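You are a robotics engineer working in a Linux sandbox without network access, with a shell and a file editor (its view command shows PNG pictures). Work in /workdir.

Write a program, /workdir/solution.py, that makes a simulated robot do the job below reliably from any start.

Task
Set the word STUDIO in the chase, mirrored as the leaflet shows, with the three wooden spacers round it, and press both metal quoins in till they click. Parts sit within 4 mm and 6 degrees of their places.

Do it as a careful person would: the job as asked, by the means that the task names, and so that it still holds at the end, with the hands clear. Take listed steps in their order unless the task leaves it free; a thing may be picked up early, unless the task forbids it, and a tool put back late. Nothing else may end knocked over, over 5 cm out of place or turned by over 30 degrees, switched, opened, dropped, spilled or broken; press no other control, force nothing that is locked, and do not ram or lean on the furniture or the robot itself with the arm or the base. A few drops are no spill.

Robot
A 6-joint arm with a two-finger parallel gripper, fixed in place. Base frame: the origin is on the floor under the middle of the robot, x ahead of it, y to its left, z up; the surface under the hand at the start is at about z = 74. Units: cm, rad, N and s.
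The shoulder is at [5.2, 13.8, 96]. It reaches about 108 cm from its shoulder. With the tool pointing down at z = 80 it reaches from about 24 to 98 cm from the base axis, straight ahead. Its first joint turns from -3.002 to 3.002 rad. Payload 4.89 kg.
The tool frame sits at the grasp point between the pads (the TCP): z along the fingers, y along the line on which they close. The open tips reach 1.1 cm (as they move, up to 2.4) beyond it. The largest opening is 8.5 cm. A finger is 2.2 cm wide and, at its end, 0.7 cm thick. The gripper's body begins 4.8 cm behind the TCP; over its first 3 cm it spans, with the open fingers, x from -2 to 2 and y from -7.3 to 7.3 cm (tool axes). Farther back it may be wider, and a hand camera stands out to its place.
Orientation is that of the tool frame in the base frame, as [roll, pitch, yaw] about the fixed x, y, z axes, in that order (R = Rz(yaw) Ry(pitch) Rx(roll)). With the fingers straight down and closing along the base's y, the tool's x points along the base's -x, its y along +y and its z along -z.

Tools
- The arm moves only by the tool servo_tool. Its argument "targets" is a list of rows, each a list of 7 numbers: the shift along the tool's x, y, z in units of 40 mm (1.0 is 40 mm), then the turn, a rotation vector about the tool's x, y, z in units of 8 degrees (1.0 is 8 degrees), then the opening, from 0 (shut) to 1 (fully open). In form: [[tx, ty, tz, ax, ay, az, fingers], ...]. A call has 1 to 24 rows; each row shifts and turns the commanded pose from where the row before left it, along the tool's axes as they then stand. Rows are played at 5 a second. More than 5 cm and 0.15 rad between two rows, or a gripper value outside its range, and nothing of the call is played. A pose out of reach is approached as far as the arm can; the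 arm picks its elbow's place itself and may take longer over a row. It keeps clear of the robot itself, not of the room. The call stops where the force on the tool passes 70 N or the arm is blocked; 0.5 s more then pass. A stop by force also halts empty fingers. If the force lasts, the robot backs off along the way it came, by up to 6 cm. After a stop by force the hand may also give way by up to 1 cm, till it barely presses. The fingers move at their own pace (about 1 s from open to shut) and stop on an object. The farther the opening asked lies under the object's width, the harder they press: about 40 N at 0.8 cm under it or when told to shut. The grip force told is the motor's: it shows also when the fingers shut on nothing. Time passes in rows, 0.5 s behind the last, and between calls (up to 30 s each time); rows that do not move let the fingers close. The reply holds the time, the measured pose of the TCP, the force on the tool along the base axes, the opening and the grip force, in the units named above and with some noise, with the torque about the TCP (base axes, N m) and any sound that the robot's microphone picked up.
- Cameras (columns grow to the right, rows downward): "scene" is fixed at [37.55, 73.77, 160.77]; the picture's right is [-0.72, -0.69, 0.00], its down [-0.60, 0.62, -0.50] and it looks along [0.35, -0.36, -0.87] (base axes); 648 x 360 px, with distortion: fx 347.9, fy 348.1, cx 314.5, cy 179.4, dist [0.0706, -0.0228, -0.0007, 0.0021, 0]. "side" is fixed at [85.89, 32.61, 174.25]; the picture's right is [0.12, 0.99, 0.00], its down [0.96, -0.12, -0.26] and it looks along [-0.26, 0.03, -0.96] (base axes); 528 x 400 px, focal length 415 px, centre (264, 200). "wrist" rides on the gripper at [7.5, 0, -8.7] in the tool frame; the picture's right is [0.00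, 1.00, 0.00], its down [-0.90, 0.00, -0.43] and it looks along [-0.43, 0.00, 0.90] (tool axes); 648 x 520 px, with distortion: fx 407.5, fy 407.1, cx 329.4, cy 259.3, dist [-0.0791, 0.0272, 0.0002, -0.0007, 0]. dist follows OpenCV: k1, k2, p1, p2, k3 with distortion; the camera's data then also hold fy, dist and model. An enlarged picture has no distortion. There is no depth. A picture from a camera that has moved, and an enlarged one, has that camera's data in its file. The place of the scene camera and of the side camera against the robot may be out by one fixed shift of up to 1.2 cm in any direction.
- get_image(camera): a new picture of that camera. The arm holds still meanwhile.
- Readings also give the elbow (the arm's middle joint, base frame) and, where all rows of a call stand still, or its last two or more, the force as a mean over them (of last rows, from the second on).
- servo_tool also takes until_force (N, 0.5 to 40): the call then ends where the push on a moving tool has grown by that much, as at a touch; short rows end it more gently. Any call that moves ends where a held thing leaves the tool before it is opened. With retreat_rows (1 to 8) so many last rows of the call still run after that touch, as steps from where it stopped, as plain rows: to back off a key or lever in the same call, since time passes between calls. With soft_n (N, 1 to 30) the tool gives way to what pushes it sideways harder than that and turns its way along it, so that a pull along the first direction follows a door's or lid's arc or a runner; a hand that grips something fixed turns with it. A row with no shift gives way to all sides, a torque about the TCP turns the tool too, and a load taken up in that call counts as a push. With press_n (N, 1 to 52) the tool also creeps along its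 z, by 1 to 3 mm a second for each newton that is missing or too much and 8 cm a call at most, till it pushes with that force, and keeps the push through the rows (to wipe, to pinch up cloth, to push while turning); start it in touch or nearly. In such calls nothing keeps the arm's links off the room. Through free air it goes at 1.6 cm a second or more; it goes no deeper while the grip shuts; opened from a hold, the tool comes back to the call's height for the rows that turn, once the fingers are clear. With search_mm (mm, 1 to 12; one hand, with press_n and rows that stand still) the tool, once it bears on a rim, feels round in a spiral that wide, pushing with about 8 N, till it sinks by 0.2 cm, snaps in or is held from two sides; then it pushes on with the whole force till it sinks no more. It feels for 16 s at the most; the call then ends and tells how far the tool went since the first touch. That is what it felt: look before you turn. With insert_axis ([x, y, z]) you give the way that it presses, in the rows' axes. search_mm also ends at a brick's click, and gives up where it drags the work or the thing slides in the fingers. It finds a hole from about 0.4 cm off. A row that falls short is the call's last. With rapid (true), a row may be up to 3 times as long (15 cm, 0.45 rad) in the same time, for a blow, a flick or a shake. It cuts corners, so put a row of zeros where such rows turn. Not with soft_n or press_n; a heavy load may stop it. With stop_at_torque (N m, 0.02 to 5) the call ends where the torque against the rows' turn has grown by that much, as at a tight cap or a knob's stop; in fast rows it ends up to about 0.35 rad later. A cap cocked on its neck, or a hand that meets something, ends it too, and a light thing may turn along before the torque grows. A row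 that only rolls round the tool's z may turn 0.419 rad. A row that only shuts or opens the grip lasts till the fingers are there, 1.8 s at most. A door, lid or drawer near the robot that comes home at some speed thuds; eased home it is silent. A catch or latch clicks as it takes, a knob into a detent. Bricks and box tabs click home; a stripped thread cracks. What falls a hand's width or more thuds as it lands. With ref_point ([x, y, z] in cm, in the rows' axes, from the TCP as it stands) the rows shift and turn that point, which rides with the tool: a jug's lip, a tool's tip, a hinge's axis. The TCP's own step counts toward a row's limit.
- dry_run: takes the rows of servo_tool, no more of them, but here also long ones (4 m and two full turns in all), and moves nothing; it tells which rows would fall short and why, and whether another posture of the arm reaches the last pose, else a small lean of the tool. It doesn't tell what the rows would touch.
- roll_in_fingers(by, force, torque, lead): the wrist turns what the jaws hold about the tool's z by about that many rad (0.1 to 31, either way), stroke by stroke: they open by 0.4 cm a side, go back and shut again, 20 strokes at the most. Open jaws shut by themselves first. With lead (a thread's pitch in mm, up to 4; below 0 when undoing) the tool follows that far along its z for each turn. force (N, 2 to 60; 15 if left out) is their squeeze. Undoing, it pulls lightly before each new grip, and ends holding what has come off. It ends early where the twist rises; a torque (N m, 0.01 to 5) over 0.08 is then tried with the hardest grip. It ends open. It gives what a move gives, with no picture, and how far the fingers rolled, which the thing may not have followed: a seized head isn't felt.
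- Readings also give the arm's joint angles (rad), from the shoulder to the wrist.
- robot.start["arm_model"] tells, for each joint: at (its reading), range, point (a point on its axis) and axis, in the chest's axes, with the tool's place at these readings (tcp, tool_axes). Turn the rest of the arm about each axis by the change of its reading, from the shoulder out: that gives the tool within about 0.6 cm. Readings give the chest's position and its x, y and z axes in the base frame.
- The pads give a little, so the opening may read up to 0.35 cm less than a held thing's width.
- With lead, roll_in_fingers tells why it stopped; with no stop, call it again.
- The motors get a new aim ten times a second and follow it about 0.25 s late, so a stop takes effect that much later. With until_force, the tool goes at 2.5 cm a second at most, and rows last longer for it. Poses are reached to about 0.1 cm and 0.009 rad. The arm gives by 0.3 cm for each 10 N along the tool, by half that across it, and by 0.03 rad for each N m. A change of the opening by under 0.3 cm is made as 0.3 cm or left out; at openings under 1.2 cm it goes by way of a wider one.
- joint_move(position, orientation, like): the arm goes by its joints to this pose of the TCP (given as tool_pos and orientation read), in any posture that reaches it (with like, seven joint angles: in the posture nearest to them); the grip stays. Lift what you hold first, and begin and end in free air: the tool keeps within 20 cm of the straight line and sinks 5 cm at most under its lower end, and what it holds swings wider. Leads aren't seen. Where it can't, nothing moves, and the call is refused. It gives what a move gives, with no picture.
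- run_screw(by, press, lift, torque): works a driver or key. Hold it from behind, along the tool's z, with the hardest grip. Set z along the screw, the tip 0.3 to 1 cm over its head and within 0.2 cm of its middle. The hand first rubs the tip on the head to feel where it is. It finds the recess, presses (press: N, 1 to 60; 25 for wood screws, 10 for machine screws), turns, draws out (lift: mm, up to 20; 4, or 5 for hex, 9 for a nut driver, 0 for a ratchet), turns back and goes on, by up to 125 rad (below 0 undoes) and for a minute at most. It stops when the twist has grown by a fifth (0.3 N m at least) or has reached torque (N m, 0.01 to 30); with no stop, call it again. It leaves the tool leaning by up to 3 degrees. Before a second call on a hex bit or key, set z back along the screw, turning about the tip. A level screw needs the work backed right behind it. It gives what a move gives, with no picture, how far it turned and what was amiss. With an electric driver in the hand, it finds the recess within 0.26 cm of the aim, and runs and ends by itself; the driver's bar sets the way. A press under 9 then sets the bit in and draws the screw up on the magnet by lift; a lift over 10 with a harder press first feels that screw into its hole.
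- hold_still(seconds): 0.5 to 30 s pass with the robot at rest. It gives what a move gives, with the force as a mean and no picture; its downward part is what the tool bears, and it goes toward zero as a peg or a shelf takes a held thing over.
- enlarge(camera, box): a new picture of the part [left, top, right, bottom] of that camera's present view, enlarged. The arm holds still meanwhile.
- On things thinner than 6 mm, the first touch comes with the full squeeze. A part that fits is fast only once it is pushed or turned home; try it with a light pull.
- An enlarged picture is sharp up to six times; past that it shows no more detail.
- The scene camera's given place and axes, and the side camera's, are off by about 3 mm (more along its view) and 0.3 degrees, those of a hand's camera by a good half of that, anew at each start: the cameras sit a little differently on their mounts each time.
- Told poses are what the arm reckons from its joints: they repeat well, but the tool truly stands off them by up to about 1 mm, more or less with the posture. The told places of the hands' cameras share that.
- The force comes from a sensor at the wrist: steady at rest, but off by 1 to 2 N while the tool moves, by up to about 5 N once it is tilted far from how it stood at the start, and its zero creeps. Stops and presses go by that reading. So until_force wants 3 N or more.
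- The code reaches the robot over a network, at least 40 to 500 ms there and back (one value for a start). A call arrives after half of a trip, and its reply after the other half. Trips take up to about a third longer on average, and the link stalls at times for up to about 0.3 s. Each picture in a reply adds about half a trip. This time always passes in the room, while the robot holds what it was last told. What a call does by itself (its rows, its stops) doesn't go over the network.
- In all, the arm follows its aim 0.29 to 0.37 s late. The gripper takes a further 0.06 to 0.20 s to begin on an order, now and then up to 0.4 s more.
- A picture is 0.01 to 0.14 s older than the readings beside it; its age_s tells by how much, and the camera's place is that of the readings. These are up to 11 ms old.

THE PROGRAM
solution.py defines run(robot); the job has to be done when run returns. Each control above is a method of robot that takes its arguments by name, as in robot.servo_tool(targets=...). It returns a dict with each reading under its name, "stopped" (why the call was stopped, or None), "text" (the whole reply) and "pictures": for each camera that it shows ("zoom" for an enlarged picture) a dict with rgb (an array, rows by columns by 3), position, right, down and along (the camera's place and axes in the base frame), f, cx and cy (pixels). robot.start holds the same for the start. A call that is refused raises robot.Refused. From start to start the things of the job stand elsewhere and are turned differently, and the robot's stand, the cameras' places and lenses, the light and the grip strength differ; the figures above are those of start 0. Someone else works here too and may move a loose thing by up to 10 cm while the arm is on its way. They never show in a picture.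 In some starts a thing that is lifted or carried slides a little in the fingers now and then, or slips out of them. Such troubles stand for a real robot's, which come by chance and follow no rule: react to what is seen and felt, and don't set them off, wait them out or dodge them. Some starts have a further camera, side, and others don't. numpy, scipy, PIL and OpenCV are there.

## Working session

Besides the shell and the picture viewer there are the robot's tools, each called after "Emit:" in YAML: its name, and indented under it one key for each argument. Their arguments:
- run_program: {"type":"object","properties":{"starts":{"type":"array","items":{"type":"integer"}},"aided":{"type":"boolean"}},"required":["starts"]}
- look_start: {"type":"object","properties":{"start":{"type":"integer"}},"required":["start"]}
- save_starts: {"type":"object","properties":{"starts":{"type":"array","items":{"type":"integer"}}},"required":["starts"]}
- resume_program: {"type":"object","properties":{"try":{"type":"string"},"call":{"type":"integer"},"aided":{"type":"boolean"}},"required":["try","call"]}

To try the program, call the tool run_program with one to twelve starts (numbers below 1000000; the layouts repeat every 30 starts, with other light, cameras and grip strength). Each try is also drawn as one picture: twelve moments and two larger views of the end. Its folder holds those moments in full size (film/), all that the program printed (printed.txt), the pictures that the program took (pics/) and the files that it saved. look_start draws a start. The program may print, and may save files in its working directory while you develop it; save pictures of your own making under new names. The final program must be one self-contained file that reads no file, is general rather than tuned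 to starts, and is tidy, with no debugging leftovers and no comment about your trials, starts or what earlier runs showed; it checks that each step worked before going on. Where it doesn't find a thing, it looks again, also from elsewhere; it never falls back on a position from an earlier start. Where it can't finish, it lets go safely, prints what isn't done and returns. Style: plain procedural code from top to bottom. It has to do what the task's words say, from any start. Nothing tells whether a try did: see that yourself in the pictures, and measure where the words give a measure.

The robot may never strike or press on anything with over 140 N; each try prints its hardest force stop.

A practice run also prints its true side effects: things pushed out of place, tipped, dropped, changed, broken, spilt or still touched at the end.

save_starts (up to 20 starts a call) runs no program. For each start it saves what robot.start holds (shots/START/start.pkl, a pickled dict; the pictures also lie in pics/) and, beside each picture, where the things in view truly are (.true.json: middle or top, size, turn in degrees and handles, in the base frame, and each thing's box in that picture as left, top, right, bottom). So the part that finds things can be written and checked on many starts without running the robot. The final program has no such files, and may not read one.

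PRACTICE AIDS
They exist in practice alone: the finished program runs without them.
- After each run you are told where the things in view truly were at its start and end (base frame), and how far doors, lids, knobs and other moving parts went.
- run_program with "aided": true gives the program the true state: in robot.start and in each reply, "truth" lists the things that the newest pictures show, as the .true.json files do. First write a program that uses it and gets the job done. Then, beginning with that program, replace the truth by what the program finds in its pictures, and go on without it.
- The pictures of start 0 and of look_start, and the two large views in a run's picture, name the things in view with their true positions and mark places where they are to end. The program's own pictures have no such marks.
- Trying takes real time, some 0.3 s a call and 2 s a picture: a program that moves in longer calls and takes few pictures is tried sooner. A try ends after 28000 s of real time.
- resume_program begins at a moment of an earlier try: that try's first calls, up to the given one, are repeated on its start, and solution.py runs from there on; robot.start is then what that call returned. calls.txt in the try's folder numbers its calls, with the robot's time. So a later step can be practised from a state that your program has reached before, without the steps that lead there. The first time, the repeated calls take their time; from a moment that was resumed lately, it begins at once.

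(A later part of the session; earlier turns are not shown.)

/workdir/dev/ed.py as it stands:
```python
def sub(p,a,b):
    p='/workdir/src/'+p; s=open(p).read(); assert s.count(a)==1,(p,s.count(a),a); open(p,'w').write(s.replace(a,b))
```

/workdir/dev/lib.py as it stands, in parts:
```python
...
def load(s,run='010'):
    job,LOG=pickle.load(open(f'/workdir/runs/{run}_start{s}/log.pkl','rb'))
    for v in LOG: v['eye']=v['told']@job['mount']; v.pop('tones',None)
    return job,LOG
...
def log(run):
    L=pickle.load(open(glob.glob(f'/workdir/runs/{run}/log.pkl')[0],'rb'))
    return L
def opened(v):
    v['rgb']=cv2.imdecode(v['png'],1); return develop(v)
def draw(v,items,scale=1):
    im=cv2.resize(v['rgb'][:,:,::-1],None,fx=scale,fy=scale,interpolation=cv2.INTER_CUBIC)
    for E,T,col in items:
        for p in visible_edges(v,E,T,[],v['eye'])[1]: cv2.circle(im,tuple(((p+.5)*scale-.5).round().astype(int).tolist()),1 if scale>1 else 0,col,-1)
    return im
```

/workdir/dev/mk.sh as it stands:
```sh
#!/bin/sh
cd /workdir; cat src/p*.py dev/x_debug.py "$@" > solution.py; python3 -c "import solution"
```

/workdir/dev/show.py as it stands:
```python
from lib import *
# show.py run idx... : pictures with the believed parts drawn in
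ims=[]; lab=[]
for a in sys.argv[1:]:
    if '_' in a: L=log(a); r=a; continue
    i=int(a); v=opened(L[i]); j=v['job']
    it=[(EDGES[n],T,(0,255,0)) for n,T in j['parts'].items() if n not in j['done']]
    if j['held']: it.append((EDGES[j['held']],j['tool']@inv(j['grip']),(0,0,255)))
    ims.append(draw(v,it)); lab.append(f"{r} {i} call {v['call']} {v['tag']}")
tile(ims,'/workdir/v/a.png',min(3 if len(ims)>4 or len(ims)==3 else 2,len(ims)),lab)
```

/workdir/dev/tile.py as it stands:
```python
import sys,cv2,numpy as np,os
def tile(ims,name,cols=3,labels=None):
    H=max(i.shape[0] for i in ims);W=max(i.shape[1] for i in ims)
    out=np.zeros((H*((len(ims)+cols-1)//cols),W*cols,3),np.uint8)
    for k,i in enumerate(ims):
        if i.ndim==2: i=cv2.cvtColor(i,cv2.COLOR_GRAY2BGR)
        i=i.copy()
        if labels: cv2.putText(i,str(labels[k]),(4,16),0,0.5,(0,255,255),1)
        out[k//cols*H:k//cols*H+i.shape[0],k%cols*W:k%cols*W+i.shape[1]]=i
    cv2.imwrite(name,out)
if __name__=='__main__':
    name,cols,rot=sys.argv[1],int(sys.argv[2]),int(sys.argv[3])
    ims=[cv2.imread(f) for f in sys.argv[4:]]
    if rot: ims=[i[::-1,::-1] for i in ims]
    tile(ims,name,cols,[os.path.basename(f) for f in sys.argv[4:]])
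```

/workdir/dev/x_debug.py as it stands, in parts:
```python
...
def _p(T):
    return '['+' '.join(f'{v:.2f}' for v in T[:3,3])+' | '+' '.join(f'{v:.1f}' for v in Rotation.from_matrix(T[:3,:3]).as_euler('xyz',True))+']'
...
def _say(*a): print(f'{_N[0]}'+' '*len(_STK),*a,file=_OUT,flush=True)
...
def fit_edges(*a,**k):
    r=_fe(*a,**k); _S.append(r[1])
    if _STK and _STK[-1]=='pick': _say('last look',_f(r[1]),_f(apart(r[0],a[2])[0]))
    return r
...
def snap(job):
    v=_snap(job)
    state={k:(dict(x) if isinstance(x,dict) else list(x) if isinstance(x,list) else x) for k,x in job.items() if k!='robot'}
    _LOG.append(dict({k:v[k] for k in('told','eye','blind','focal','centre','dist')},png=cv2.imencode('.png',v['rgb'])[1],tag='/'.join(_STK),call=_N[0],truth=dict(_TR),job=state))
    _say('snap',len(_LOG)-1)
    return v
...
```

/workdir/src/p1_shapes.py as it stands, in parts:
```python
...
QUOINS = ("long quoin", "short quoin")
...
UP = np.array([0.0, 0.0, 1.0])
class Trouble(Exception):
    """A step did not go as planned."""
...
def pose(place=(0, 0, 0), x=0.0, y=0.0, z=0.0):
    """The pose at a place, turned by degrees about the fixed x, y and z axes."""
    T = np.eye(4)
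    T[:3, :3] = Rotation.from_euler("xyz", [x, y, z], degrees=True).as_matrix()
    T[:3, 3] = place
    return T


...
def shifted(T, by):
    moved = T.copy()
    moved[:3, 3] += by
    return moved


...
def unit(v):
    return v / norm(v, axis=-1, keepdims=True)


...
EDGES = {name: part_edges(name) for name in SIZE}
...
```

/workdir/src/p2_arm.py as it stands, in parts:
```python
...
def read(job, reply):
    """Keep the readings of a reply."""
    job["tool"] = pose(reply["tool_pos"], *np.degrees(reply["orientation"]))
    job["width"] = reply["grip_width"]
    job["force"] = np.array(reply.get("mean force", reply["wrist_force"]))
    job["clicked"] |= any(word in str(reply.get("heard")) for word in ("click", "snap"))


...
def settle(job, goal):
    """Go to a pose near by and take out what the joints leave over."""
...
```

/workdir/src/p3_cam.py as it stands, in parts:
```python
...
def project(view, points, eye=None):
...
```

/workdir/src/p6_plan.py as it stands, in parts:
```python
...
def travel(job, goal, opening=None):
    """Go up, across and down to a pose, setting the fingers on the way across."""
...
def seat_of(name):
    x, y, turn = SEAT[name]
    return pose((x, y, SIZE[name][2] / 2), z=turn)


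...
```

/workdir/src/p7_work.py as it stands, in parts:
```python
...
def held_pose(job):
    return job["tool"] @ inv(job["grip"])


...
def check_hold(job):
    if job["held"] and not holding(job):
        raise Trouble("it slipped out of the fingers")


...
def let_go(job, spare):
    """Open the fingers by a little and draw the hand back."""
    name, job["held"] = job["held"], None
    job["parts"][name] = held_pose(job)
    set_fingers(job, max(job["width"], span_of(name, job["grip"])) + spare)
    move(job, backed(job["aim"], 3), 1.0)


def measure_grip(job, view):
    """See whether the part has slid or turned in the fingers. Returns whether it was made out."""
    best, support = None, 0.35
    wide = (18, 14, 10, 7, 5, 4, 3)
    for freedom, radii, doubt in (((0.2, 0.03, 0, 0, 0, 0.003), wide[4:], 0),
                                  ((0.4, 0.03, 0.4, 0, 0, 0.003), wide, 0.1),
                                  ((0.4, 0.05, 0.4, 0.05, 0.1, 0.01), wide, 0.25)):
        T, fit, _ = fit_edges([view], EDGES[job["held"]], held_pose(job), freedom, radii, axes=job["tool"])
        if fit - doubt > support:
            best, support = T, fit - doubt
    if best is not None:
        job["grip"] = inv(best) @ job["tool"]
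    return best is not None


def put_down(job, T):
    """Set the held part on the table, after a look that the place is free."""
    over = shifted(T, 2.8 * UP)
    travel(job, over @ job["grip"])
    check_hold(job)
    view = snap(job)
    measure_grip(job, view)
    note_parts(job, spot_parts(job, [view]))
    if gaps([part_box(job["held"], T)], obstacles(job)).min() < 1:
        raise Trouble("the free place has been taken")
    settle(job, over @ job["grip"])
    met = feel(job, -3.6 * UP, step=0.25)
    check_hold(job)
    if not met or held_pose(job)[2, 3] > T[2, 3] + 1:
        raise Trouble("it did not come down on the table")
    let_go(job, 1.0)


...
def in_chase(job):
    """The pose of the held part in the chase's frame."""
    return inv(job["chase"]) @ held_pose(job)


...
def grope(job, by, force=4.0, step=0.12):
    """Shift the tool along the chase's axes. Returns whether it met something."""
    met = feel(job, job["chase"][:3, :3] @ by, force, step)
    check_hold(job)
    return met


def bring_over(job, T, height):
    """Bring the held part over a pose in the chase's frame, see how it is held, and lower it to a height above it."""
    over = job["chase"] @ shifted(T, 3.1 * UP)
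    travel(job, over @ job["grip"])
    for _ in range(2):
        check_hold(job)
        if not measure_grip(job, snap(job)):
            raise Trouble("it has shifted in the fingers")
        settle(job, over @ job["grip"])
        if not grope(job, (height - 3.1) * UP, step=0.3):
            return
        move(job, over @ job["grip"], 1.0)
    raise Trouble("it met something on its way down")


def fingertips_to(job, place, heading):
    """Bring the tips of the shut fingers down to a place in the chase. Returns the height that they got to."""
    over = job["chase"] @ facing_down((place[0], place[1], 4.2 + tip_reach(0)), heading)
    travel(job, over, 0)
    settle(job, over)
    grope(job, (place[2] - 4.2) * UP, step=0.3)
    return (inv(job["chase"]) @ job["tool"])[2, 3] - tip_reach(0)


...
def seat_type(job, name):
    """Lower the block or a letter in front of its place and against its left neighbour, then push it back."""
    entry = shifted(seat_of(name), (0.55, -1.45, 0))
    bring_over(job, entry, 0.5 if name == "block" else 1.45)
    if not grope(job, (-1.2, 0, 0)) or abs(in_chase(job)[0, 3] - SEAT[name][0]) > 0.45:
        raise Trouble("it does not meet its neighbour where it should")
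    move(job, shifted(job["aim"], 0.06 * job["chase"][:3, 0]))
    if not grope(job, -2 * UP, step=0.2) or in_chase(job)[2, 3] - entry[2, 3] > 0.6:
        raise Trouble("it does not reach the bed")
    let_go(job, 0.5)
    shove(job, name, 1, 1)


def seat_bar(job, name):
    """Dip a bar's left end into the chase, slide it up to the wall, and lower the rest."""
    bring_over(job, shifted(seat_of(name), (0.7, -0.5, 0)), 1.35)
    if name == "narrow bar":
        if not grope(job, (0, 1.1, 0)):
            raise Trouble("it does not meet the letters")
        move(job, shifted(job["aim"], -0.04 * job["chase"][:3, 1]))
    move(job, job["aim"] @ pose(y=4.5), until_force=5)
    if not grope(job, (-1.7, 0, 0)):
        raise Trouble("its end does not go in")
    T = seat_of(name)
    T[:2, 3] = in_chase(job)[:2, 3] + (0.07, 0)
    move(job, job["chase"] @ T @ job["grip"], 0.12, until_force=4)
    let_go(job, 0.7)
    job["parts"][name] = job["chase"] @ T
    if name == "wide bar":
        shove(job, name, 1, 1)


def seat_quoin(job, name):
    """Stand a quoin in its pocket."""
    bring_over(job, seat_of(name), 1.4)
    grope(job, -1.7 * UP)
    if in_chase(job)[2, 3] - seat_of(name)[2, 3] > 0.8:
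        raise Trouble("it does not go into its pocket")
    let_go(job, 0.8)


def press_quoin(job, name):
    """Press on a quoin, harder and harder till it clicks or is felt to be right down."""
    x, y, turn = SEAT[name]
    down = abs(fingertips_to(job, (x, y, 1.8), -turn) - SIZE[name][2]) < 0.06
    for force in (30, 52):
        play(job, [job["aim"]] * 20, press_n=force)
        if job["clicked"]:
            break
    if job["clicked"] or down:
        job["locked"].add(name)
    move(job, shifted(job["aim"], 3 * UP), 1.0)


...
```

```bash
cd /workdir; cat > dev/tr.sh <<'E'
#!/bin/sh
# tr.sh run pattern before after
n=$(grep -n "$2" /workdir/runs/$1/trace.txt | sed -n "${5:-1}p" | cut -d: -f1); sed -n "$((n-$3)),$((n+$4))p" /workdir/runs/$1/trace.txt | grep -v "seed\|reviewed" | sed 's/-0\.0 /0 /g; s/until=/u/' | cut -c1-150
E
chmod +x dev/tr.sh; dev/tr.sh 017_start18 "seat_bar narrow" 0 16; dev/tr.sh 017_start18 TROUBLE 8 0;  dev/tr.sh 017_start18 TROUBLE 8 0 2; echo; dev/tr.sh 017_start27 "TROUBLE it met" 8 0; echo; dev/tr.sh 017_start21 TROUBLE 7 0; cd dev; python3 - <<'E'
from lib import *
L=log('017_start20'); last=None
for i,v in enumerate(L):
    t=v['truth'].get('L')
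    if t and t['centre']!=last: print(i,v['call'],v['tag'],t['centre'],v['truth']['O']['centre'] if 'O' in v['truth'] else 0); last=t['centre']
E
```

```text
347  seat_bar narrow bar
351   snap 70
351   grip change narrow bar [0.02 0.04 0.38 | 0.0 0.0 -0.1] sup (0.71, 0.84, 0.90) TRUE [-0.01 -0.05  0.04] tilt 1
356   . u4.0 part [0.66 -4.22 2.38 | 0.1 0.3 -0.2] F [0.  0.8 0. ] w 1.68 
357   . u4.0 part [0.65 -4.00 2.43 | 0.2 0.3 -0.2] F [0.  1.1 2.6] w 1.68 TOUCH
359   . u5 part [0.83 -4.13 2.27 | 0.1 -3.9 -0.1] F [-0.5  0.8  1.9] w 1.68 
360   . u4.0 part [0.49 -4.13 2.24 | 0.2 -4.4 -0.1] F [-0.2  0.4  0.7] w 1.68 TOUCH
361   . u4 part [0.48 -4.13 2.24 | 0.1 -4.0 -0.1] F [0.  0.5 0.7] w 1.68 TOUCH
361   let_go 0.70
363  locate narrow bar
365   snap 71
367   snap 72
367   noted narrow bar:0.58
367  locate -> [58.70 34.37 76.99 | 20.8 -0.1 90.1]
437   . u5 tool [5.55 14.99 2.19 | 179.9 0.1 -165.1] F [-0.2  0.5  0.1] w 7.61 
439  seat_quoin long quoin
443   snap 84
443   grip change long quoin [0.00 -0.27 0.34 | 0 0.0 0.1] sup (0.61, 0.78, 0.79) TRUE [-0.05 -0.08 -0.02] tilt 1
448   . u4.0 part [-0.08 -5.66 2.85 | 0.3 -0.1 -0.0] F [ 0.2 -0.5 -0.5] w 5.81 TOUCH
450   snap 85
450   grip change long quoin [0.00 0.04 0.00 | 0.0 0.0 0.0] sup (0.76, 0.76, 0.79) TRUE [-0.08  0.23 -0.29] tilt 0
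454   . u4.0 part [-0.05 -5.62 2.90 | -0.1 0.3 -0.0] F [ 0.3  1.2 -0.4] w 5.81 TOUCH
455   !!! TROUBLE it met something on its way down
475   . u5 tool [-0.01 -15.21 2.25 | 179.9 0.0 -89.9] F [-0.1  1.   0.4] w 7.63 
477  seat_quoin long quoin
480   snap 92
480   grip change long quoin [0.00 -0.30 0.36 | 0.0 0.0 0.0] sup (0.59, 0.78, 0.78) TRUE [-0.02 -0.08  0.06] tilt 0
482   . u4.0 part [-0.05 -5.60 3.00 | 0.0 0.1 0.1] F [ 0.5 -0.4 -0.5] w 5.81 TOUCH
484   snap 93
484   grip change long quoin [-0.00 0.04 0.00 | 0.0 0.0 0.0] sup (0.79, 0.79, 0.81) TRUE [-0.01  0.31 -0.34] tilt 0
487   . u4.0 part [-0.02 -5.62 2.92 | 0.0 0.1 0.2] F [ 0.1  0.5 -0.6] w 5.81 TOUCH
488   !!! TROUBLE it met something on its way down

377   . u5 tool [30.03 -3.69 2.21 | -179.9 -0.1 -90.4] F [-0.8 -0.7  1.2] w 7.6 
379  seat_quoin long quoin
382   snap 83
382   grip change long quoin [0.00 -0.22 0.30 | 0 0.0 -0.0] sup (0.67, 0.80, 0.75) TRUE [ 0.05 -0.07  0.03] tilt 0
387   . u4.0 part [-0.06 -5.61 2.80 | -0.2 0.4 0.0] F [-1.3 -0.6 -0.4] w 5.79 TOUCH
389   snap 84
389   grip change long quoin [0.00 -0.00 0.00 | 0.0 0.0 -0.0] sup (0.77, 0.80, 0.79) TRUE [ 0.01  0.2  -0.31] tilt 0
391   . u4.0 part [0.02 -5.58 2.81 | -0.1 -0.3 0.0] F [-1.4 -1.9 -0.4] w 5.79 TOUCH
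392   !!! TROUBLE it met something on its way down

66   . u5 tool [-22.68 -0.76 2.37 | 180.0 0.1 -78.5] F [-0.  -0.6  0. ] w 6.93 
68  seat_type block
71   snap 20
71   grip change block [0.28 0.03 0.61 | 0.0 0.0 0.0] sup (0.64, 0.83, 0.83) TRUE [ 0.06 -0.01 -0.03] tilt 0
74   . u4.0 part [-8.53 -1.81 1.59 | 0.2 0 0.3] F [-0.4  0.   2.7] w 5.08 
75   . u4.0 part [-8.74 -1.77 1.57 | 0.2 -0.1 0.2] F [ 1.4 -1.   2.6] w 5.08 TOUCH
77   . u4.0 part [-8.74 -1.77 1.57 | 0.1 -0.1 0.2] F [-0.2  0.   0.7] w 5.08 TOUCH
77   !!! TROUBLE it does not reach the bed
4 10 survey [53.5, -12.5, 75.2] [56.3, -18.6, 75.2]
28 141 advance/locate [53.4, -12.4, 75.2] [59.7, -12.3, 75.8]
```

```bash
cd /workdir/dev; cat > grab_hand.py <<'E'
from lib import *
S=[]
for d in sorted(glob.glob('/workdir/runs/0*')):
    if int(d[14:17])<13: continue
    try: L=log(d.split('/')[-1])
    except: continue
    for i,v in enumerate(L):
        j=v['job']; t=v['truth'].get(j['held'])
        if t and not L[i-1]['job']['held']: v['id']=f'{d[14:]} {i}'; S.append(v)
pickle.dump(S,open('/tmp/hand.pkl','wb')); print(len(S))
E
python3 grab_hand.py; cat > t20.py <<'E'
from lib import *
S={v['id']:v for v in pickle.load(open('/tmp/hand.pkl','rb'))}
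ims=[]
ids=['017_start18 84','017_start21 20','017_start18 70']
for k in ids:
    v=opened(S[k]); j=v['job']; T=held_pose(j)
    im=draw(v,[(EDGES[j['held']],T,(0,0,255))],3); c=(project(v,j['tool'][:3,3])*3).astype(int)
    ims.append(im[c[1]-330:c[1]+170,c[0]-330:c[0]+330]); print(j['mount'][:3,3].round(2))
tile(ims,'/workdir/v/a.png',3,ids)
E
python3 t20.py
```

```text
465
[ 0.07  0.01 -0.09]
[ 0.2  -0.05 -0.59]
[ 0.07  0.01 -0.09]
```

View /workdir/v/a.png

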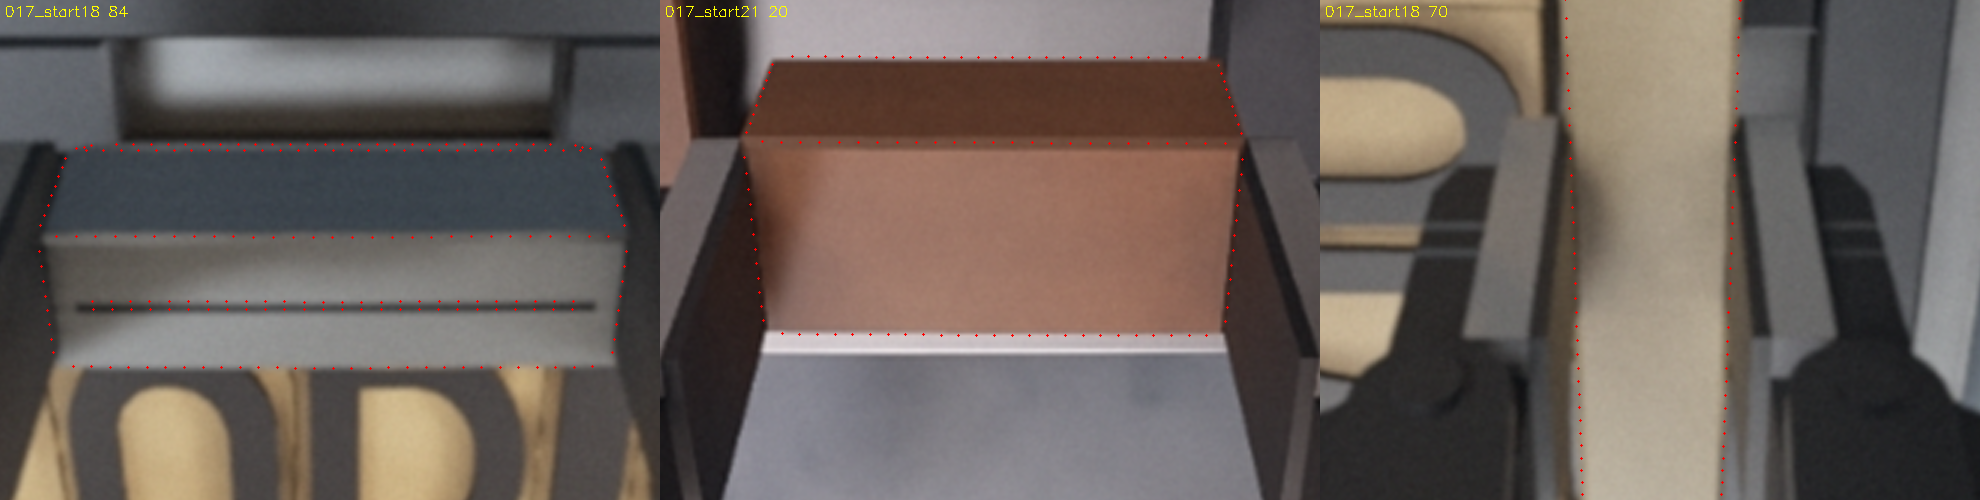

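```bash
cd /workdir/dev; cat > t21.py <<'E'
from lib import *
np.set_printoptions(precision=2,suppress=True)
S=[opened(v) for v in pickle.load(open('/tmp/hand.pkl','rb'))]
def none(job,view): return True
wide=(18,14,10,7,5,4,3)
def make(models,upmax=0.1):
    def f(job,view):
        best,support=None,0.35; T0=held_pose(job)
        for sag,freedom,radii,doubt in models:
            T,fit,_=fit_edges([view],EDGES[job['held']],shifted(T0,-sag*UP),freedom,radii,axes=job['tool'])
            if fit-doubt>support and T[2,3]<T0[2,3]+upmax: best,support=T,fit-doubt
        if best is not None: job['grip']=inv(best)@job['tool']
        return best is not None
    return f
A=(0,(0.2,0.03,0,0,0,0.003),wide[4:],0)
M={'none':none,'now':measure_grip,
 'noup':make([A,(0,(0.4,0.03,0.4,0,0,0.003),wide,0.1),(0,(0.4,0.05,0.4,0.05,0.1,0.01),wide,0.25)],0.15),
 'tight':make([A,(0,(0.02,0.03,0.1,0,0,0.003),wide,0.06),(0,(0.03,0.03,0.1,0.01,0.1,0.003),wide,0.2)],0.15),
 'multi':make([A]+[(d,(0.03,0.03,0.05,0,0,0.003),wide[4:],0.08) for d in(.25,.5,.75)]+[(d,(0.05,0.03,0.1,0.01,0.1,0.003),wide,0.2) for d in (0,.4)],0.15),
}
def test(k,f):
    R=[]
    for v in S:
        j=dict(v['job']); t=v['truth'][j['held']]; e0=held_pose(j)[:3,3]-t['centre']
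        if t['tilt']>60: continue
        ok=f(j,v); T=held_pose(j); e=T[:3,3]-t['centre']; ex=e@unit(j['tool'][:3,0]*(1,1,0)); tilt=np.degrees(np.arccos(min(1,abs(T[2,2]))))
        R.append((v['id'],j['held'],ok,norm(e0)>.2 or t['tilt']>2,ex,e[2],tilt-t['tilt']))
    for g in (0,1):
        a=np.array([r[4:] for r in R if r[3]==g]); print(k,'slid' if g else 'firm',len(a),'rms',np.sqrt((a**2).mean(0)),'max',abs(a).max(0),'fail',sum(not r[2] for r in R if r[3]==g))
    if k not in('none','now'):
        for r in R:
            if abs(r[4])>.2 or abs(r[5])>.25 or abs(r[6])>3.5: print('    ',r[0],r[1],int(r[3]),np.array(r[4:]))
if __name__=='__main__':
    for k,f in M.items(): test(k,f)
E
time python3 t21.py
```

```text
bash:  4437 Killed                     python3 t21.py

real	0m32.960s
user	0m7.686s
sys	0m12.436s
```

```bash
cd /workdir/dev; sed -i 's/^S=\[opened(v) for v in pickle.load(open(.\/tmp\/hand.pkl.,.rb.))\]/S=pickle.load(open("\/tmp\/hand.pkl","rb"))/; s/ok=f(j,v);/ok=f(j,opened(dict(v)));/' t21.py; time python3 t21.py
```

```text
none firm 430 rms [0.05 0.06 0.37] max [0.17 0.18 1.79] fail 0
none slid 25 rms [0.12 0.33 4.58] max [ 0.32  0.64 14.71] fail 0
now firm 430 rms [0.08 0.13 0.52] max [0.31 0.64 4.01] fail 0
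now slid 25 rms [0.09 0.22 2.52] max [0.3  0.64 8.97] fail 0
noup firm 430 rms [0.07 0.08 0.52] max [0.3  0.39 4.01] fail 0
noup slid 25 rms [0.08 0.21 2.52] max [0.19 0.64 8.97] fail 0
     013_start4 27 U 0 [0.06 0.28 0.3 ]
     013_start9 17 block 0 [-0.22 -0.23 -0.88]
     014_start1 70 long quoin 0 [-0.06 -0.39  3.93]
     016_start12 48 U 1 [ 0.11  0.25 -0.85]
     016_start12 88 short quoin 1 [0.06 0.07 8.97]
     016_start14 75 long quoin 0 [-0.29 -0.13  0.34]
     016_start14 87 short quoin 0 [0.3  0.05 0.21]
     016_start15 31 O 1 [-0.1   0.27 -0.7 ]
     016_start15 37 I 0 [-0.25  0.14  0.31]
     016_start15 43 D 1 [-0.1   0.31 -0.79]
     016_start3 14 wide bar 1 [-0.04  0.64 -5.97]
     017_start18 24 block 0 [-0.25 -0.21  2.85]
     017_start21 85 long quoin 1 [-0.08 -0.07 -3.72]
     017_start23 85 long quoin 0 [ 0.03 -0.31  4.01]
     017_start27 79 long quoin 0 [-0.29 -0.09  0.47]
tight firm 430 rms [0.06 0.07 0.46] max [0.25 0.27 2.7 ] fail 0
tight slid 25 rms [0.13 0.22 4.58] max [ 0.44  0.64 14.71] fail 0
     016_start12 48 U 1 [ 0.11  0.25 -0.85]
     016_start12 88 short quoin 1 [-0.14 -0.08 -7.81]
     016_start15 31 O 1 [-0.1   0.27 -0.7 ]
     016_start15 37 I 0 [-0.25  0.14  0.31]
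     016_start15 43 D 1 [-0.1   0.31 -0.79]
     016_start17 78 long quoin 1 [  0.44   0.18 -14.71]
     016_start3 14 wide bar 1 [-0.04  0.64 -5.97]
     017_start13 20 block 0 [0.06 0.27 0.21]
     017_start21 85 long quoin 1 [  0.28   0.22 -13.75]
multi firm 430 rms [0.06 0.08 0.62] max [0.25 0.48 4.28] fail 0
multi slid 25 rms [0.11 0.22 2.39] max [0.28 0.64 7.81] fail 0
     013_start2 33 S 1 [-0.28  0.19  0.17]
     014_start1 70 long quoin 0 [-0.03 -0.48  4.17]
     016_start12 48 U 1 [ 0.11  0.25 -0.85]
     016_start12 88 short quoin 1 [-0.14 -0.08 -7.81]
     016_start15 31 O 1 [-0.1   0.27 -0.7 ]
     016_start15 37 I 0 [-0.25  0.14  0.31]
     016_start15 43 D 1 [-0.1   0.31 -0.79]
     016_start17 78 long quoin 1 [ 0.25  0.29 -0.3 ]
     016_start3 14 wide bar 1 [-0.04  0.64 -5.97]
     017_start18 24 block 0 [-0.24 -0.21  2.59]
     017_start20 81 long quoin 0 [ 0.11 -0.42  3.35]
     017_start21 85 long quoin 1 [ 0.17  0.26 -4.95]
     017_start22 70 long quoin 0 [ 0.12 -0.43  3.03]
     017_start23 85 long quoin 0 [ 0.08 -0.45  4.28]
real	1m44.770s
user	1m33.122s
sys	0m11.674s
```

```bash
cd /workdir/dev; cat > t22.py <<'E'
from t21 import *
C=(0,(0.4,0.05,0.4,0.05,0.1,0.01),wide,0.28)
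M={'a':make([(0,(0.015,0.03,0,0,0,0.003),wide[4:],0),(0,(0.03,0.03,0.2,0,0,0.003),wide,0.1),C],0.15),
'b':make([(0,(0.02,0.03,0,0,0,0.003),(6,5,4),0),(0,(0.04,0.03,0.2,0,0,0.003),wide[:-1],0.08),(0,(0.3,0.03,0.3,0.01,0.15,0.003),wide[:-1],0.22)],0.15),
'c':make([(0,(0.02,0.03,0,0,0,0.003),(6,5,4),0),(0.3,(0.04,0.03,0.2,0,0,0.003),wide[1:-1],0.1),(0,(0.3,0.03,0.3,0.01,0.15,0.003),wide[:-1],0.25)],0.15),
}
for k,f in M.items(): test(k,f)
E
time python3 t22.py
```

```text
a firm 430 rms [0.06 0.08 0.5 ] max [0.25 0.39 3.93] fail 0
a slid 25 rms [0.08 0.2  2.52] max [0.2  0.64 8.97] fail 0
     013_start4 27 U 0 [0.05 0.26 0.3 ]
     014_start1 70 long quoin 0 [-0.06 -0.39  3.93]
     016_start12 48 U 1 [ 0.12  0.25 -0.85]
     016_start12 88 short quoin 1 [0.06 0.07 8.97]
     016_start15 31 O 1 [-0.12  0.27 -0.7 ]
     016_start15 43 D 1 [-0.11  0.31 -0.79]
     016_start3 14 wide bar 1 [-0.07  0.64 -5.97]
     017_start18 24 block 0 [-0.25 -0.21  2.85]
     017_start21 85 long quoin 1 [-0.08 -0.07 -3.72]
b firm 430 rms [0.05 0.07 0.37] max [0.21 0.26 1.79] fail 0
b slid 25 rms [0.08 0.2  2.52] max [0.2  0.64 8.8 ] fail 0
     013_start4 27 U 0 [0.05 0.26 0.3 ]
     016_start12 48 U 1 [ 0.11  0.25 -0.85]
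     016_start12 88 short quoin 1 [0.07 0.03 8.8 ]
     016_start15 31 O 1 [-0.11  0.27 -0.7 ]
     016_start15 37 I 0 [-0.21  0.14  0.31]
     016_start15 43 D 1 [-0.11  0.31 -0.79]
     016_start3 14 wide bar 1 [-0.05  0.64 -5.97]
     017_start21 85 long quoin 1 [-0.04 -0.01 -4.44]
     017_start24 32 O 0 [0.07 0.26 0.31]
c firm 430 rms [0.05 0.06 0.37] max [0.21 0.2  1.79] fail 0
c slid 25 rms [0.09 0.2  2.52] max [0.24 0.64 8.8 ] fail 0
     013_start2 33 S 1 [-0.24  0.16  0.16]
     016_start12 48 U 1 [ 0.11  0.25 -0.85]
     016_start12 88 short quoin 1 [0.07 0.03 8.8 ]
     016_start15 31 O 1 [-0.11  0.27 -0.7 ]
     016_start15 37 I 0 [-0.21  0.14  0.31]
     016_start15 43 D 1 [-0.11  0.31 -0.79]
     016_start3 14 wide bar 1 [-0.05  0.64 -5.97]
     017_start21 85 long quoin 1 [-0.04 -0.01 -4.44]
real	1m4.925s
user	0m58.332s
sys	0m6.755s
```

```bash
cd /workdir/dev; python3 - <<'E'
from ed import sub
p='/workdir/src/p7_work.py'
s=open(p).read()
a=s.index('def measure_grip'); b=s.index('def put_down')
s=s[:a]+'''def measure_grip(job, view):
    """See whether the part has stayed, sagged or turned in the fingers. Returns whether it was made out.

    The freer a fit is, the better it has to be; nothing slides upward.
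    """
    expected, best = held_pose(job), 0.35
    radii = (18, 14, 10, 7, 5, 4)
    for sag, freedom, steps, doubt in ((0, (0.02, 0.03, 0, 0, 0, 0.003), (6, 5, 4), 0),
                                       (0.3, (0.04, 0.03, 0.2, 0, 0, 0.003), radii[1:], 0.1),
                                       (0, (0.3, 0.03, 0.3, 0.01, 0.15, 0.003), radii, 0.25)):
        T, fit, _ = fit_edges([view], EDGES[job["held"]], shifted(expected, -sag * UP), freedom, steps, axes=job["tool"])
        if fit - doubt > best and T[2, 3] < expected[2, 3] + 0.15:
            job["grip"], best = inv(T) @ job["tool"], fit - doubt
    return best > 0.35


'''+s[b:]
a=s.index('def bring_over'); b=s.index('def fingertips_to')
s=s[:a]+'''def bring_over(job, T, height):
    """Bring the held part over a pose in the chase's frame, see how it is held, and lower it to a height above it.
    Returns whether it got there without meeting anything."""
    over = job["chase"] @ shifted(T, 3.1 * UP)
    travel(job, over @ job["grip"])
    check_hold(job)
    if not measure_grip(job, snap(job)):
        raise Trouble("it has shifted in the fingers")
    settle(job, over @ job["grip"])
    return not grope(job, (height - 3.1) * UP, step=0.3)


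'''+s[b:]
a=s.index('def seat_quoin'); b=s.index('def press_quoin')
s=s[:a]+'''def seat_quoin(job, name):
    """Stand a quoin in its pocket, trying a little to either side if it catches."""
    for aside in (0, 0, -0.2, 0.2):
        if bring_over(job, seat_of(name) @ pose((0, aside, 0)), 1.4):
            grope(job, -1.7 * UP)
            if in_chase(job)[2, 3] - seat_of(name)[2, 3] < 0.8:
                let_go(job, 0.8)
                return
    raise Trouble("it does not go into its pocket")


'''+s[b:]
open(p,'w').write(s)
sub('p7_work.py','''    bring_over(job, entry, 0.5 if name == "block" else 1.45)
''','''    if not any(bring_over(job, entry, 0.5 if name == "block" else 1.45) for _ in range(2)):
        raise Trouble("it met something on its way down")
''')
sub('p7_work.py','''    bring_over(job, shifted(seat_of(name), (0.7, -0.5, 0)), 1.35)
''','''    if not any(bring_over(job, shifted(seat_of(name), (0.7, -0.5, 0)), 1.35) for _ in range(2)):
        raise Trouble("it met something on its way down")
''')
E
cat > x_drop.py <<'E'

# ======== development only: opens the fingers over the chase to test the recovery
_RNG=[None]; _ARM=[None]; _DROPS={}
_pick2=pick
def pick(job,name,*a):
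    if _RNG[0] is None: _RNG[0]=np.random.default_rng(int(job['robot'].start['pictures']['scene']['rgb'].sum())%9973)
    _ARM[0]=None
    _pick2(job,name,*a)
    if _DROPS.get(name,0)<1 and _RNG[0].random()<0.6: _ARM[0]=_RNG[0].uniform(0,13)
    else: _DROPS[name]=name not in QUOINS
_play2=play
def play(job,poses,**o):
    if job['held'] and _ARM[0] is not None and not o:
        seat=(job['chase']@seat_of(job['held']))[:2,3]
        for i,T in enumerate(poses):
            if norm((T@inv(job['grip']))[:2,3]-seat)<_ARM[0]+1.7:
                _ARM[0]=None; _DROPS[job['held']]=1; w=job['opening']
                r=_play2(job,poses[:i+1])
                if r: return r
                _say('FORCED DROP',job['held'],_p(in_chase(job)))
                job['opening']=w+1.3; _play2(job,[job['aim']]*3); _play2(job,[shifted(job['aim'],1.5*UP)]); job['opening']=w; _play2(job,[job['aim']]*2)
                return 'test drop'
    return _play2(job,poses,**o)
E
sh mk.sh dev/x_drop.py
```

```text
(no output)
```

Emit:
run_program:
  starts: [18,22,26,28,11,16]
  aided: true

```text
start 18: the program ran to its end; ended at 1666 s after 821 calls; force stops 0; side effects: none; picture: runs/018_start18/film.png
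truly, at the start (base frame, cm): wide furniture bar middle [73.3, 53.6, 74.9], turned -3.0 degrees; narrow furniture bar middle [48.2, 21.4, 74.9], turned -103.0 degrees; short furniture block middle [64.2, 73.6, 74.9], turned -32.0 degrees; letter o block middle [80.3, 30.9, 75.2], turned 178.0 degrees; letter i block middle [63.9, 5.0, 75.2], turned -4.0 degrees; letter d block middle [75.7, 16.2, 75.2], turned 39.0 degrees; letter u block middle [76.9, 46.2, 75.2], turned -146.0 degrees; letter t block middle [48.3, 62.8, 75.2], turned -68.0 degrees; letter s block middle [73.2, 64.6, 75.2], turned -162.0 degrees; short spring quoin middle [69.1, 3.2, 74.8], turned -8.0 degrees; long spring quoin middle [74.1, 29.8, 74.8], turned -78.0 degrees; letter l block middle [53.5, 2.5, 75.2], turned -92.0 degrees
truly, at the end (base frame, cm): wide furniture bar middle [66.4, 35.0, 75.7], turned -90.0 degrees; narrow furniture bar middle [59.2, 35.0, 75.7], turned -90.0 degrees; short furniture block middle [62.6, 44.1, 75.7], turned 90.0 degrees; letter o block middle [62.6, 41.0, 76.0], turned -90.0 degrees; letter i block middle [62.6, 38.5, 76.0], turned 90.0 degrees; letter d block middle [62.6, 36.1, 76.0], turned -90.0 degrees; letter u block middle [62.6, 32.8, 76.0], turned -90.0 degrees; letter t block middle [62.6, 29.5, 76.0], turned -90.0 degrees; letter s block middle [62.6, 26.4, 76.0], turned -90.0 degrees; short spring quoin middle [62.6, 23.9, 75.9], turned -90.0 degrees; long spring quoin middle [57.4, 35.0, 75.9], turned -90.0 degrees; letter n block middle [63.0, 65.0, 75.2], turned -88.0 degrees; letter l block middle [53.5, 2.5, 75.2], turned -92.0 degrees; leaflet middle [98.4, 31.8, 87.3], turned -96.0 degrees
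block: test drop
I: test drop
D: test drop
U: test drop
T: test drop
S: test drop
long quoin: test drop
short quoin: test drop
short quoin: test drop
short quoin: test drop
short quoin: test drop
STUDIO is set and both quoins are pressed in.
END done 11 clicks 2 calls 821 t 1665.8 cpu 180

start 22: the program ran to its end; ended at 993 s after 572 calls; force stops 0; side effects: none; picture: runs/018_start22/film.png
truly, at the start (base frame, cm): wide furniture bar middle [78.9, 23.4, 74.9], turned 64.0 degrees; narrow furniture bar middle [47.9, 34.0, 74.9], turned -89.0 degrees; short furniture block middle [61.5, 67.2, 74.9], turned -28.0 degrees; letter o block middle [62.1, -3.3, 75.2], turned 112.0 degrees; letter i block middle [71.9, -1.7, 75.2], turned 74.0 degrees; letter d block middle [56.0, -18.9, 75.2], turned -47.0 degrees; letter u block middle [54.2, 55.3, 75.2], turned -139.0 degrees; letter t block middle [68.6, 44.7, 75.2], turned -136.0 degrees; letter s block middle [76.3, 41.4, 75.2], turned -151.0 degrees; short spring quoin middle [69.6, 5.9, 74.8], turned -109.0 degrees; long spring quoin middle [80.4, -4.3, 74.8], turned 154.0 degrees; letter l block middle [53.5, -7.5, 75.2], turned -92.0 degrees
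truly, at the end (base frame, cm): wide furniture bar middle [66.5, 25.0, 75.7], turned 90.0 degrees; narrow furniture bar middle [59.3, 25.0, 75.7], turned -90.0 degrees; short furniture block middle [62.7, 34.1, 75.7], turned -90.0 degrees; letter o block middle [62.7, 31.0, 76.0], turned -90.0 degrees; letter i block middle [62.7, 28.5, 76.0], turned 90.0 degrees; letter d block middle [62.7, 26.1, 76.0], turned -90.0 degrees; letter u block middle [62.7, 22.8, 76.0], turned -90.0 degrees; letter t block middle [62.7, 19.6, 76.0], turned -90.0 degrees; letter s block middle [62.7, 16.4, 76.0], turned -90.0 degrees; short spring quoin middle [62.6, 13.8, 75.9], turned -91.0 degrees; long spring quoin middle [57.4, 25.0, 75.9], turned 90.0 degrees; letter n block middle [63.0, 55.0, 75.2], turned -88.0 degrees; letter l block middle [53.5, -7.5, 75.2], turned -92.0 degrees; leaflet middle [98.1, 25.2, 87.3], turned -91.0 degrees
wide bar: test drop
O: test drop
U: test drop
narrow bar: test drop
long quoin: test drop
short quoin: test drop
STUDIO is set and both quoins are pressed in.
END done 11 clicks 2 calls 572 t 992.9 cpu 74

start 26: the program ran to its end; ended at 1122 s after 665 calls; force stops 0; side effects: none; picture: runs/018_start26/film.png
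truly, at the start (base frame, cm): wide furniture bar middle [82.7, 22.8, 74.9], turned 113.0 degrees; narrow furniture bar middle [53.4, 31.6, 74.9], turned -98.0 degrees; short furniture block middle [58.3, 52.5, 74.9], turned -34.0 degrees; letter o block middle [66.7, -8.7, 75.2], turned -56.0 degrees; letter i block middle [55.9, 5.6, 75.2], turned 179.0 degrees; letter d block middle [81.3, -0.6, 75.2], turned -163.0 degrees; letter u block middle [55.3, 66.0, 75.2], turned 177.0 degrees; letter t block middle [79.4, 55.4, 75.2], turned -47.0 degrees; letter s block middle [69.0, 50.0, 75.2], turned -121.0 degrees; short spring quoin middle [67.1, 7.5, 74.8], turned 98.0 degrees; long spring quoin middle [55.5, 16.3, 74.8], turned 89.0 degrees; letter l block middle [58.5, -2.5, 75.2], turned -92.0 degrees
truly, at the end (base frame, cm): wide furniture bar middle [71.4, 30.0, 75.7], turned 90.0 degrees; narrow furniture bar middle [64.3, 30.0, 75.7], turned -90.0 degrees; short furniture block middle [67.6, 39.1, 75.7], turned -90.0 degrees; letter o block middle [67.6, 36.0, 76.0], turned 90.0 degrees; letter i block middle [67.6, 33.5, 76.0], turned -90.0 degrees; letter d block middle [67.6, 31.1, 76.0], turned -90.0 degrees; letter u block middle [67.6, 27.8, 76.0], turned -90.0 degrees; letter t block middle [67.7, 24.6, 76.0], turned -90.0 degrees; letter s block middle [67.7, 21.5, 76.0], turned -90.0 degrees; short spring quoin middle [67.6, 18.9, 75.9], turned 90.0 degrees; long spring quoin middle [62.4, 30.0, 75.9], turned 91.0 degrees; letter n block middle [68.0, 60.0, 75.2], turned -88.0 degrees; letter l block middle [58.5, -2.5, 75.2], turned -92.0 degrees; leaflet middle [101.0, 17.5, 87.3], turned -88.0 degrees
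wide bar: test drop
block: test drop
O: test drop
I: test drop
D: test drop
U: test drop
long quoin: test drop
long quoin: test drop
long quoin: test drop
STUDIO is set and both quoins are pressed in.
END done 11 clicks 2 calls 665 t 1121.5 cpu 88

start 28: the program ran to its end; ended at 1306 s after 481 calls; force stops 0; side effects: none; picture: runs/018_start28/film.png
truly, at the start (base frame, cm): wide furniture bar middle [72.0, 23.5, 74.9], turned 100.0 degrees; narrow furniture bar middle [43.9, 10.8, 74.9], turned -98.0 degrees; short furniture block middle [54.1, 39.1, 74.9], turned 1.0 degrees; letter o block middle [74.4, 6.9, 75.2], turned 79.0 degrees; letter i block middle [72.8, -1.2, 75.2], turned -59.0 degrees; letter d block middle [57.3, -11.8, 75.2], turned -13.0 degrees; letter u block middle [42.1, 30.9, 75.2], turned -3.0 degrees; letter t block middle [50.7, 60.1, 75.2], turned -28.0 degrees; letter s block middle [65.2, 39.0, 75.2], turned -61.0 degrees; short spring quoin middle [80.4, -15.4, 74.8], turned -66.0 degrees; long spring quoin middle [57.3, -2.3, 74.8], turned -34.0 degrees; letter n block middle [58.0, 50.0, 75.2], turned -88.0 degrees
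truly, at the end (base frame, cm): wide furniture bar middle [61.4, 20.0, 75.7], turned 90.0 degrees; narrow furniture bar middle [53.0, 17.5, 76.7], turned -95.0 degrees; short furniture block middle [57.6, 29.1, 75.7], turned -90.0 degrees; letter o block middle [57.6, 26.0, 76.0], turned 90.0 degrees; letter i block middle [57.6, 23.5, 76.0], turned -90.0 degrees; letter d block middle [57.6, 21.1, 76.0], turned -90.0 degrees; letter u block middle [57.6, 17.8, 76.0], turned -90.0 degrees; letter t block middle [57.6, 14.6, 76.0], turned -90.0 degrees; letter s block middle [57.7, 11.5, 76.0], turned -90.0 degrees; short spring quoin middle [80.4, -15.4, 74.8], turned -66.0 degrees; long spring quoin middle [57.3, -2.3, 74.8], turned -34.0 degrees; letter l block middle [48.5, -12.5, 75.2], turned -92.0 degrees; letter n block middle [58.0, 50.0, 75.2], turned -88.0 degrees; leaflet middle [91.9, 20.0, 87.3], turned -90.0 degrees
wide bar: test drop
I: test drop
S: test drop
narrow bar: test drop
narrow bar: there is no way to take it
narrow bar: there is no way to take it
narrow bar: there is no way to take it
narrow bar: there is no way to take it
narrow bar: there is no way to take it
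narrow bar: there is no way to take it
narrow bar: there is no way to take it
narrow bar: there is no way to take it
narrow bar: there is no way to take it
narrow bar: there is no way to take it
narrow bar: there is no way to take it
narrow bar: there is no way to take it
narrow bar: there is no way to take it
narrow bar: there is no way to take it
narrow bar: there is no way to take it
narrow bar: there is no way to take it
narrow bar: there is no way to take it
Giving up: the narrow bar could not be set
Not done: narrow bar, long quoin, short quoin
END done 8 clicks 0 calls 481 t 1306.5 cpu 804

start 11: the program ran to its end; ended at 350 s after 132 calls; force stops 0; side effects: none; picture: runs/018_start11/film.png
truly, at the start (base frame, cm): wide furniture bar middle [74.7, 38.7, 74.9], turned 107.0 degrees; narrow furniture bar middle [49.7, 30.7, 74.9], turned 96.0 degrees; short furniture block middle [70.4, 63.4, 74.9], turned 91.0 degrees; letter o block middle [70.4, 9.3, 75.2], turned -53.0 degrees; letter i block middle [47.8, 11.6, 75.2], turned 83.0 degrees; letter d block middle [70.5, -1.2, 75.2], turned 140.0 degrees; letter u block middle [52.5, 61.7, 75.2], turned -3.0 degrees; letter t block middle [49.3, 49.7, 75.2], turned 171.0 degrees; letter s block middle [43.8, 31.9, 75.2], turned 4.0 degrees; short spring quoin middle [46.5, -6.8, 74.8], turned 15.0 degrees; long spring quoin middle [57.4, 8.5, 74.8], turned -115.0 degrees; letter l block middle [53.5, -2.5, 75.2], turned -92.0 degrees
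truly, at the end (base frame, cm): wide furniture bar middle [74.3, 34.7, 75.2], turned 85.0 degrees; narrow furniture bar middle [49.7, 30.7, 74.9], turned 96.0 degrees; short furniture block middle [70.4, 63.4, 74.9], turned 91.0 degrees; letter o block middle [70.4, 9.3, 75.2], turned -53.0 degrees; letter i block middle [47.8, 11.6, 75.2], turned 83.0 degrees; letter d block middle [70.5, -1.2, 75.2], turned 140.0 degrees; letter u block middle [52.5, 61.7, 75.2], turned -3.0 degrees; letter t block middle [49.3, 49.7, 75.2], turned 171.0 degrees; letter s block middle [43.8, 31.9, 75.2], turned 4.0 degrees; short spring quoin middle [46.5, -6.8, 74.8], turned 15.0 degrees; long spring quoin middle [57.4, 8.5, 74.8], turned -115.0 degrees; leaflet middle [93.9, 27.8, 87.3], turned -95.0 degrees; letter n block middle [63.0, 60.0, 75.2], turned -88.0 degrees
wide bar: test drop
wide bar: there is no way to take it
wide bar: there is no way to take it
wide bar: there is no way to take it
wide bar: there is no way to take it
wide bar: there is no way to take it
wide bar: there is no way to take it
wide bar: there is no way to take it
wide bar: there is no way to take it
wide bar: there is no way to take it
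wide bar: there is no way to take it
wide bar: there is no way to take it
wide bar: there is no way to take it
wide bar: there is no way to take it
wide bar: there is no way to take it
wide bar: there is no way to take it
wide bar: there is no way to take it
wide bar: there is no way to take it
Giving up: the wide bar could not be set
Not done: wide bar, block, O, I, D, U, T, S, narrow bar, long quoin, short quoin
END done 0 clicks 0 calls 132 t 350.4 cpu 176

start 16: the program ran to its end; ended at 1957 s after 866 calls; force stops 0; side effects: none; picture: runs/018_start16/film.png
truly, at the start (base frame, cm): wide furniture bar middle [77.9, 10.0, 74.9], turned -112.0 degrees; narrow furniture bar middle [48.7, 18.6, 74.9], turned 79.0 degrees; short furniture block middle [79.7, 39.0, 74.9], turned 161.0 degrees; letter o block middle [60.9, -11.0, 75.2], turned -8.0 degrees; letter i block middle [49.3, 0.7, 75.2], turned -174.0 degrees; letter d block middle [57.3, -19.7, 75.2], turned -141.0 degrees; letter u block middle [56.9, 38.7, 75.2], turned -123.0 degrees; letter t block middle [70.9, 53.7, 75.2], turned -66.0 degrees; letter s block middle [61.9, 56.6, 75.2], turned -46.0 degrees; short spring quoin middle [54.7, -2.3, 74.8], turned -43.0 degrees; long spring quoin middle [86.6, -8.6, 74.8], turned -66.0 degrees
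truly, at the end (base frame, cm): wide furniture bar middle [66.5, 20.0, 75.7], turned -90.0 degrees; narrow furniture bar middle [59.2, 20.0, 75.7], turned 90.0 degrees; short furniture block middle [62.7, 29.1, 75.7], turned 90.0 degrees; letter o block middle [62.7, 26.0, 76.0], turned 90.0 degrees; letter i block middle [62.7, 23.5, 76.0], turned -90.0 degrees; letter d block middle [62.7, 21.1, 76.0], turned -90.0 degrees; letter u block middle [62.7, 17.8, 76.0], turned -90.0 degrees; letter t block middle [62.7, 14.6, 76.0], turned -90.0 degrees; letter s block middle [62.7, 11.4, 76.0], turned -90.0 degrees; short spring quoin middle [62.6, 8.8, 75.9], turned -90.0 degrees; long spring quoin middle [57.4, 20.0, 75.9], turned -90.0 degrees; letter n block middle [63.0, 50.0, 75.2], turned -88.0 degrees; leaflet middle [96.7, 25.3, 87.3], turned -96.0 degrees; letter l block middle [53.5, -12.5, 75.2], turned -92.0 degrees
wide bar: test drop
block: test drop
O: test drop
D: test drop
U: test drop
U: it was not found
U: it was not found
U: it was not found
U: it was not found
U: it was not found
U: it was not found
U: it was not found
T: test drop
S: it is no longer where it was
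narrow bar: test drop
STUDIO is set and both quoins are pressed in.
END done 11 clicks 2 calls 866 t 1956.4 cpu 435
```

```bash
cd /workdir; for s in 28 11; do grep -B4 "TROUBLE there is no way" runs/018_start$s/trace.txt | grep "locate ->" | head -4;  done; grep -m1 leaflet runs/018_start11/trace.txt; dev/tr.sh 018_start16 "FORCED DROP U" 0 16; grep -n "noted.*U:\|rummage ->\|TROUBLE" runs/018_start16/trace.txt | sed -n 8,40p | grep noted; grep -B1 "rummage ->" runs/018_start16/trace.txt | grep seed; cd dev; python3 - <<'E'
from lib import *
for r in ('018_start28','018_start11'):
    L=log(r); print(len(L))
L=log('018_start16')
print([(i,v['truth']['U']['centre'],v['truth']['U']['tilt']) for i,v in enumerate(L) if 'rummage' in v['tag']][::4])
E
```

```text
398  locate -> [53.09 17.56 76.71 | 83.9 0.2 85.5]
403  locate -> [53.00 17.57 76.78 | 88.1 0.2 85.6]
408  locate -> [53.00 17.57 76.82 | 88.0 0.0 85.6]
413  locate -> [53.01 17.57 76.75 | -88.2 -0.3 -94.4]
49  locate -> [74.25 34.73 75.25 | 90.0 0.0 85.5]
54  locate -> [74.26 34.73 75.25 | 90.0 0.0 85.5]
59  locate -> [74.27 34.70 75.25 | 90.0 0.0 85.5]
64  locate -> [74.28 34.71 75.25 | 90.0 0.0 85.5]
14  spot_leaflet -> ([84.37 28.48 74.00 | 0.0 0.0 -94.6], 0.88)
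271   FORCED DROP U [-10.66 -4.44 4.87 | -0.2 -0.3 -20.3]
274   !!! TROUBLE test drop
274 recover
275  locate U
277   snap 58
279   snap 59
279   noted N:0.60
279   search U
281    snap 60
283    snap 61
283    noted S:0.79 N:0.69
283    rummage U [58.53 30.7  75.54]
285     snap 62
287     snap 63
479:452    noted U:0.70
490:464    noted U:0.70
570:542    noted U:0.72
582:554    noted U:0.72
593:566    noted U:0.73
598:570   noted U:0.71
621:601   noted U:0.75
287     seed [53.3 25.5] U 0.46 U 0.18 U 0.17
419     seed [53.3 25.5] U 0.32 U 0.26 U 0.20
452     seed [53.3 25.5] U 0.70 U 0.70 U 0.69
464     seed [53.  25.5] U 0.70 U 0.69 U 0.27
476     seed [53.  25.5] U 0.32 U 0.24 U 0.20
509     seed [53.  25.5] U 0.31 U 0.19 U 0.18
542     seed [53.  25.5] U 0.72 U 0.71 U 0.71
554     seed [53.  25.5] U 0.72 U 0.38 U 0.30
566     seed [53.  25.5] U 0.73 U 0.73 U 0.72
628     seed [58.7 20.1] T 0.76 T 0.75 T 0.75
115
50
[(62, [58.3, 30.7, 77.5], 12), (94, [58.3, 30.7, 77.5], 12), (126, [58.3, 30.7, 77.5], 12), (148, [58.3, 30.7, 77.5], 12), (170, [58.3, 30.7, 77.5], 12), (192, [58.3, 30.7, 77.5], 12), (213, [62.7, 17.8, 76.0], 0)]
```

```bash
cd /workdir; sed -n 479,492p runs/018_start16/trace.txt | cut -c1-120; cd dev; python3 show.py 018_start28 113 018_start11 48 018_start16 62 63 128 129
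```

```text
452    noted U:0.70
454   snap 144
456   snap 145
456   search U
458    snap 146
460    snap 147
460    rummage U [58.23 30.67 77.54]
462     snap 148
464     snap 149
464     seed [53.  25.5] U 0.70 U 0.69 U 0.27
464    rummage -> <40>
464    noted U:0.70
466   snap 150
468   snap 151
```

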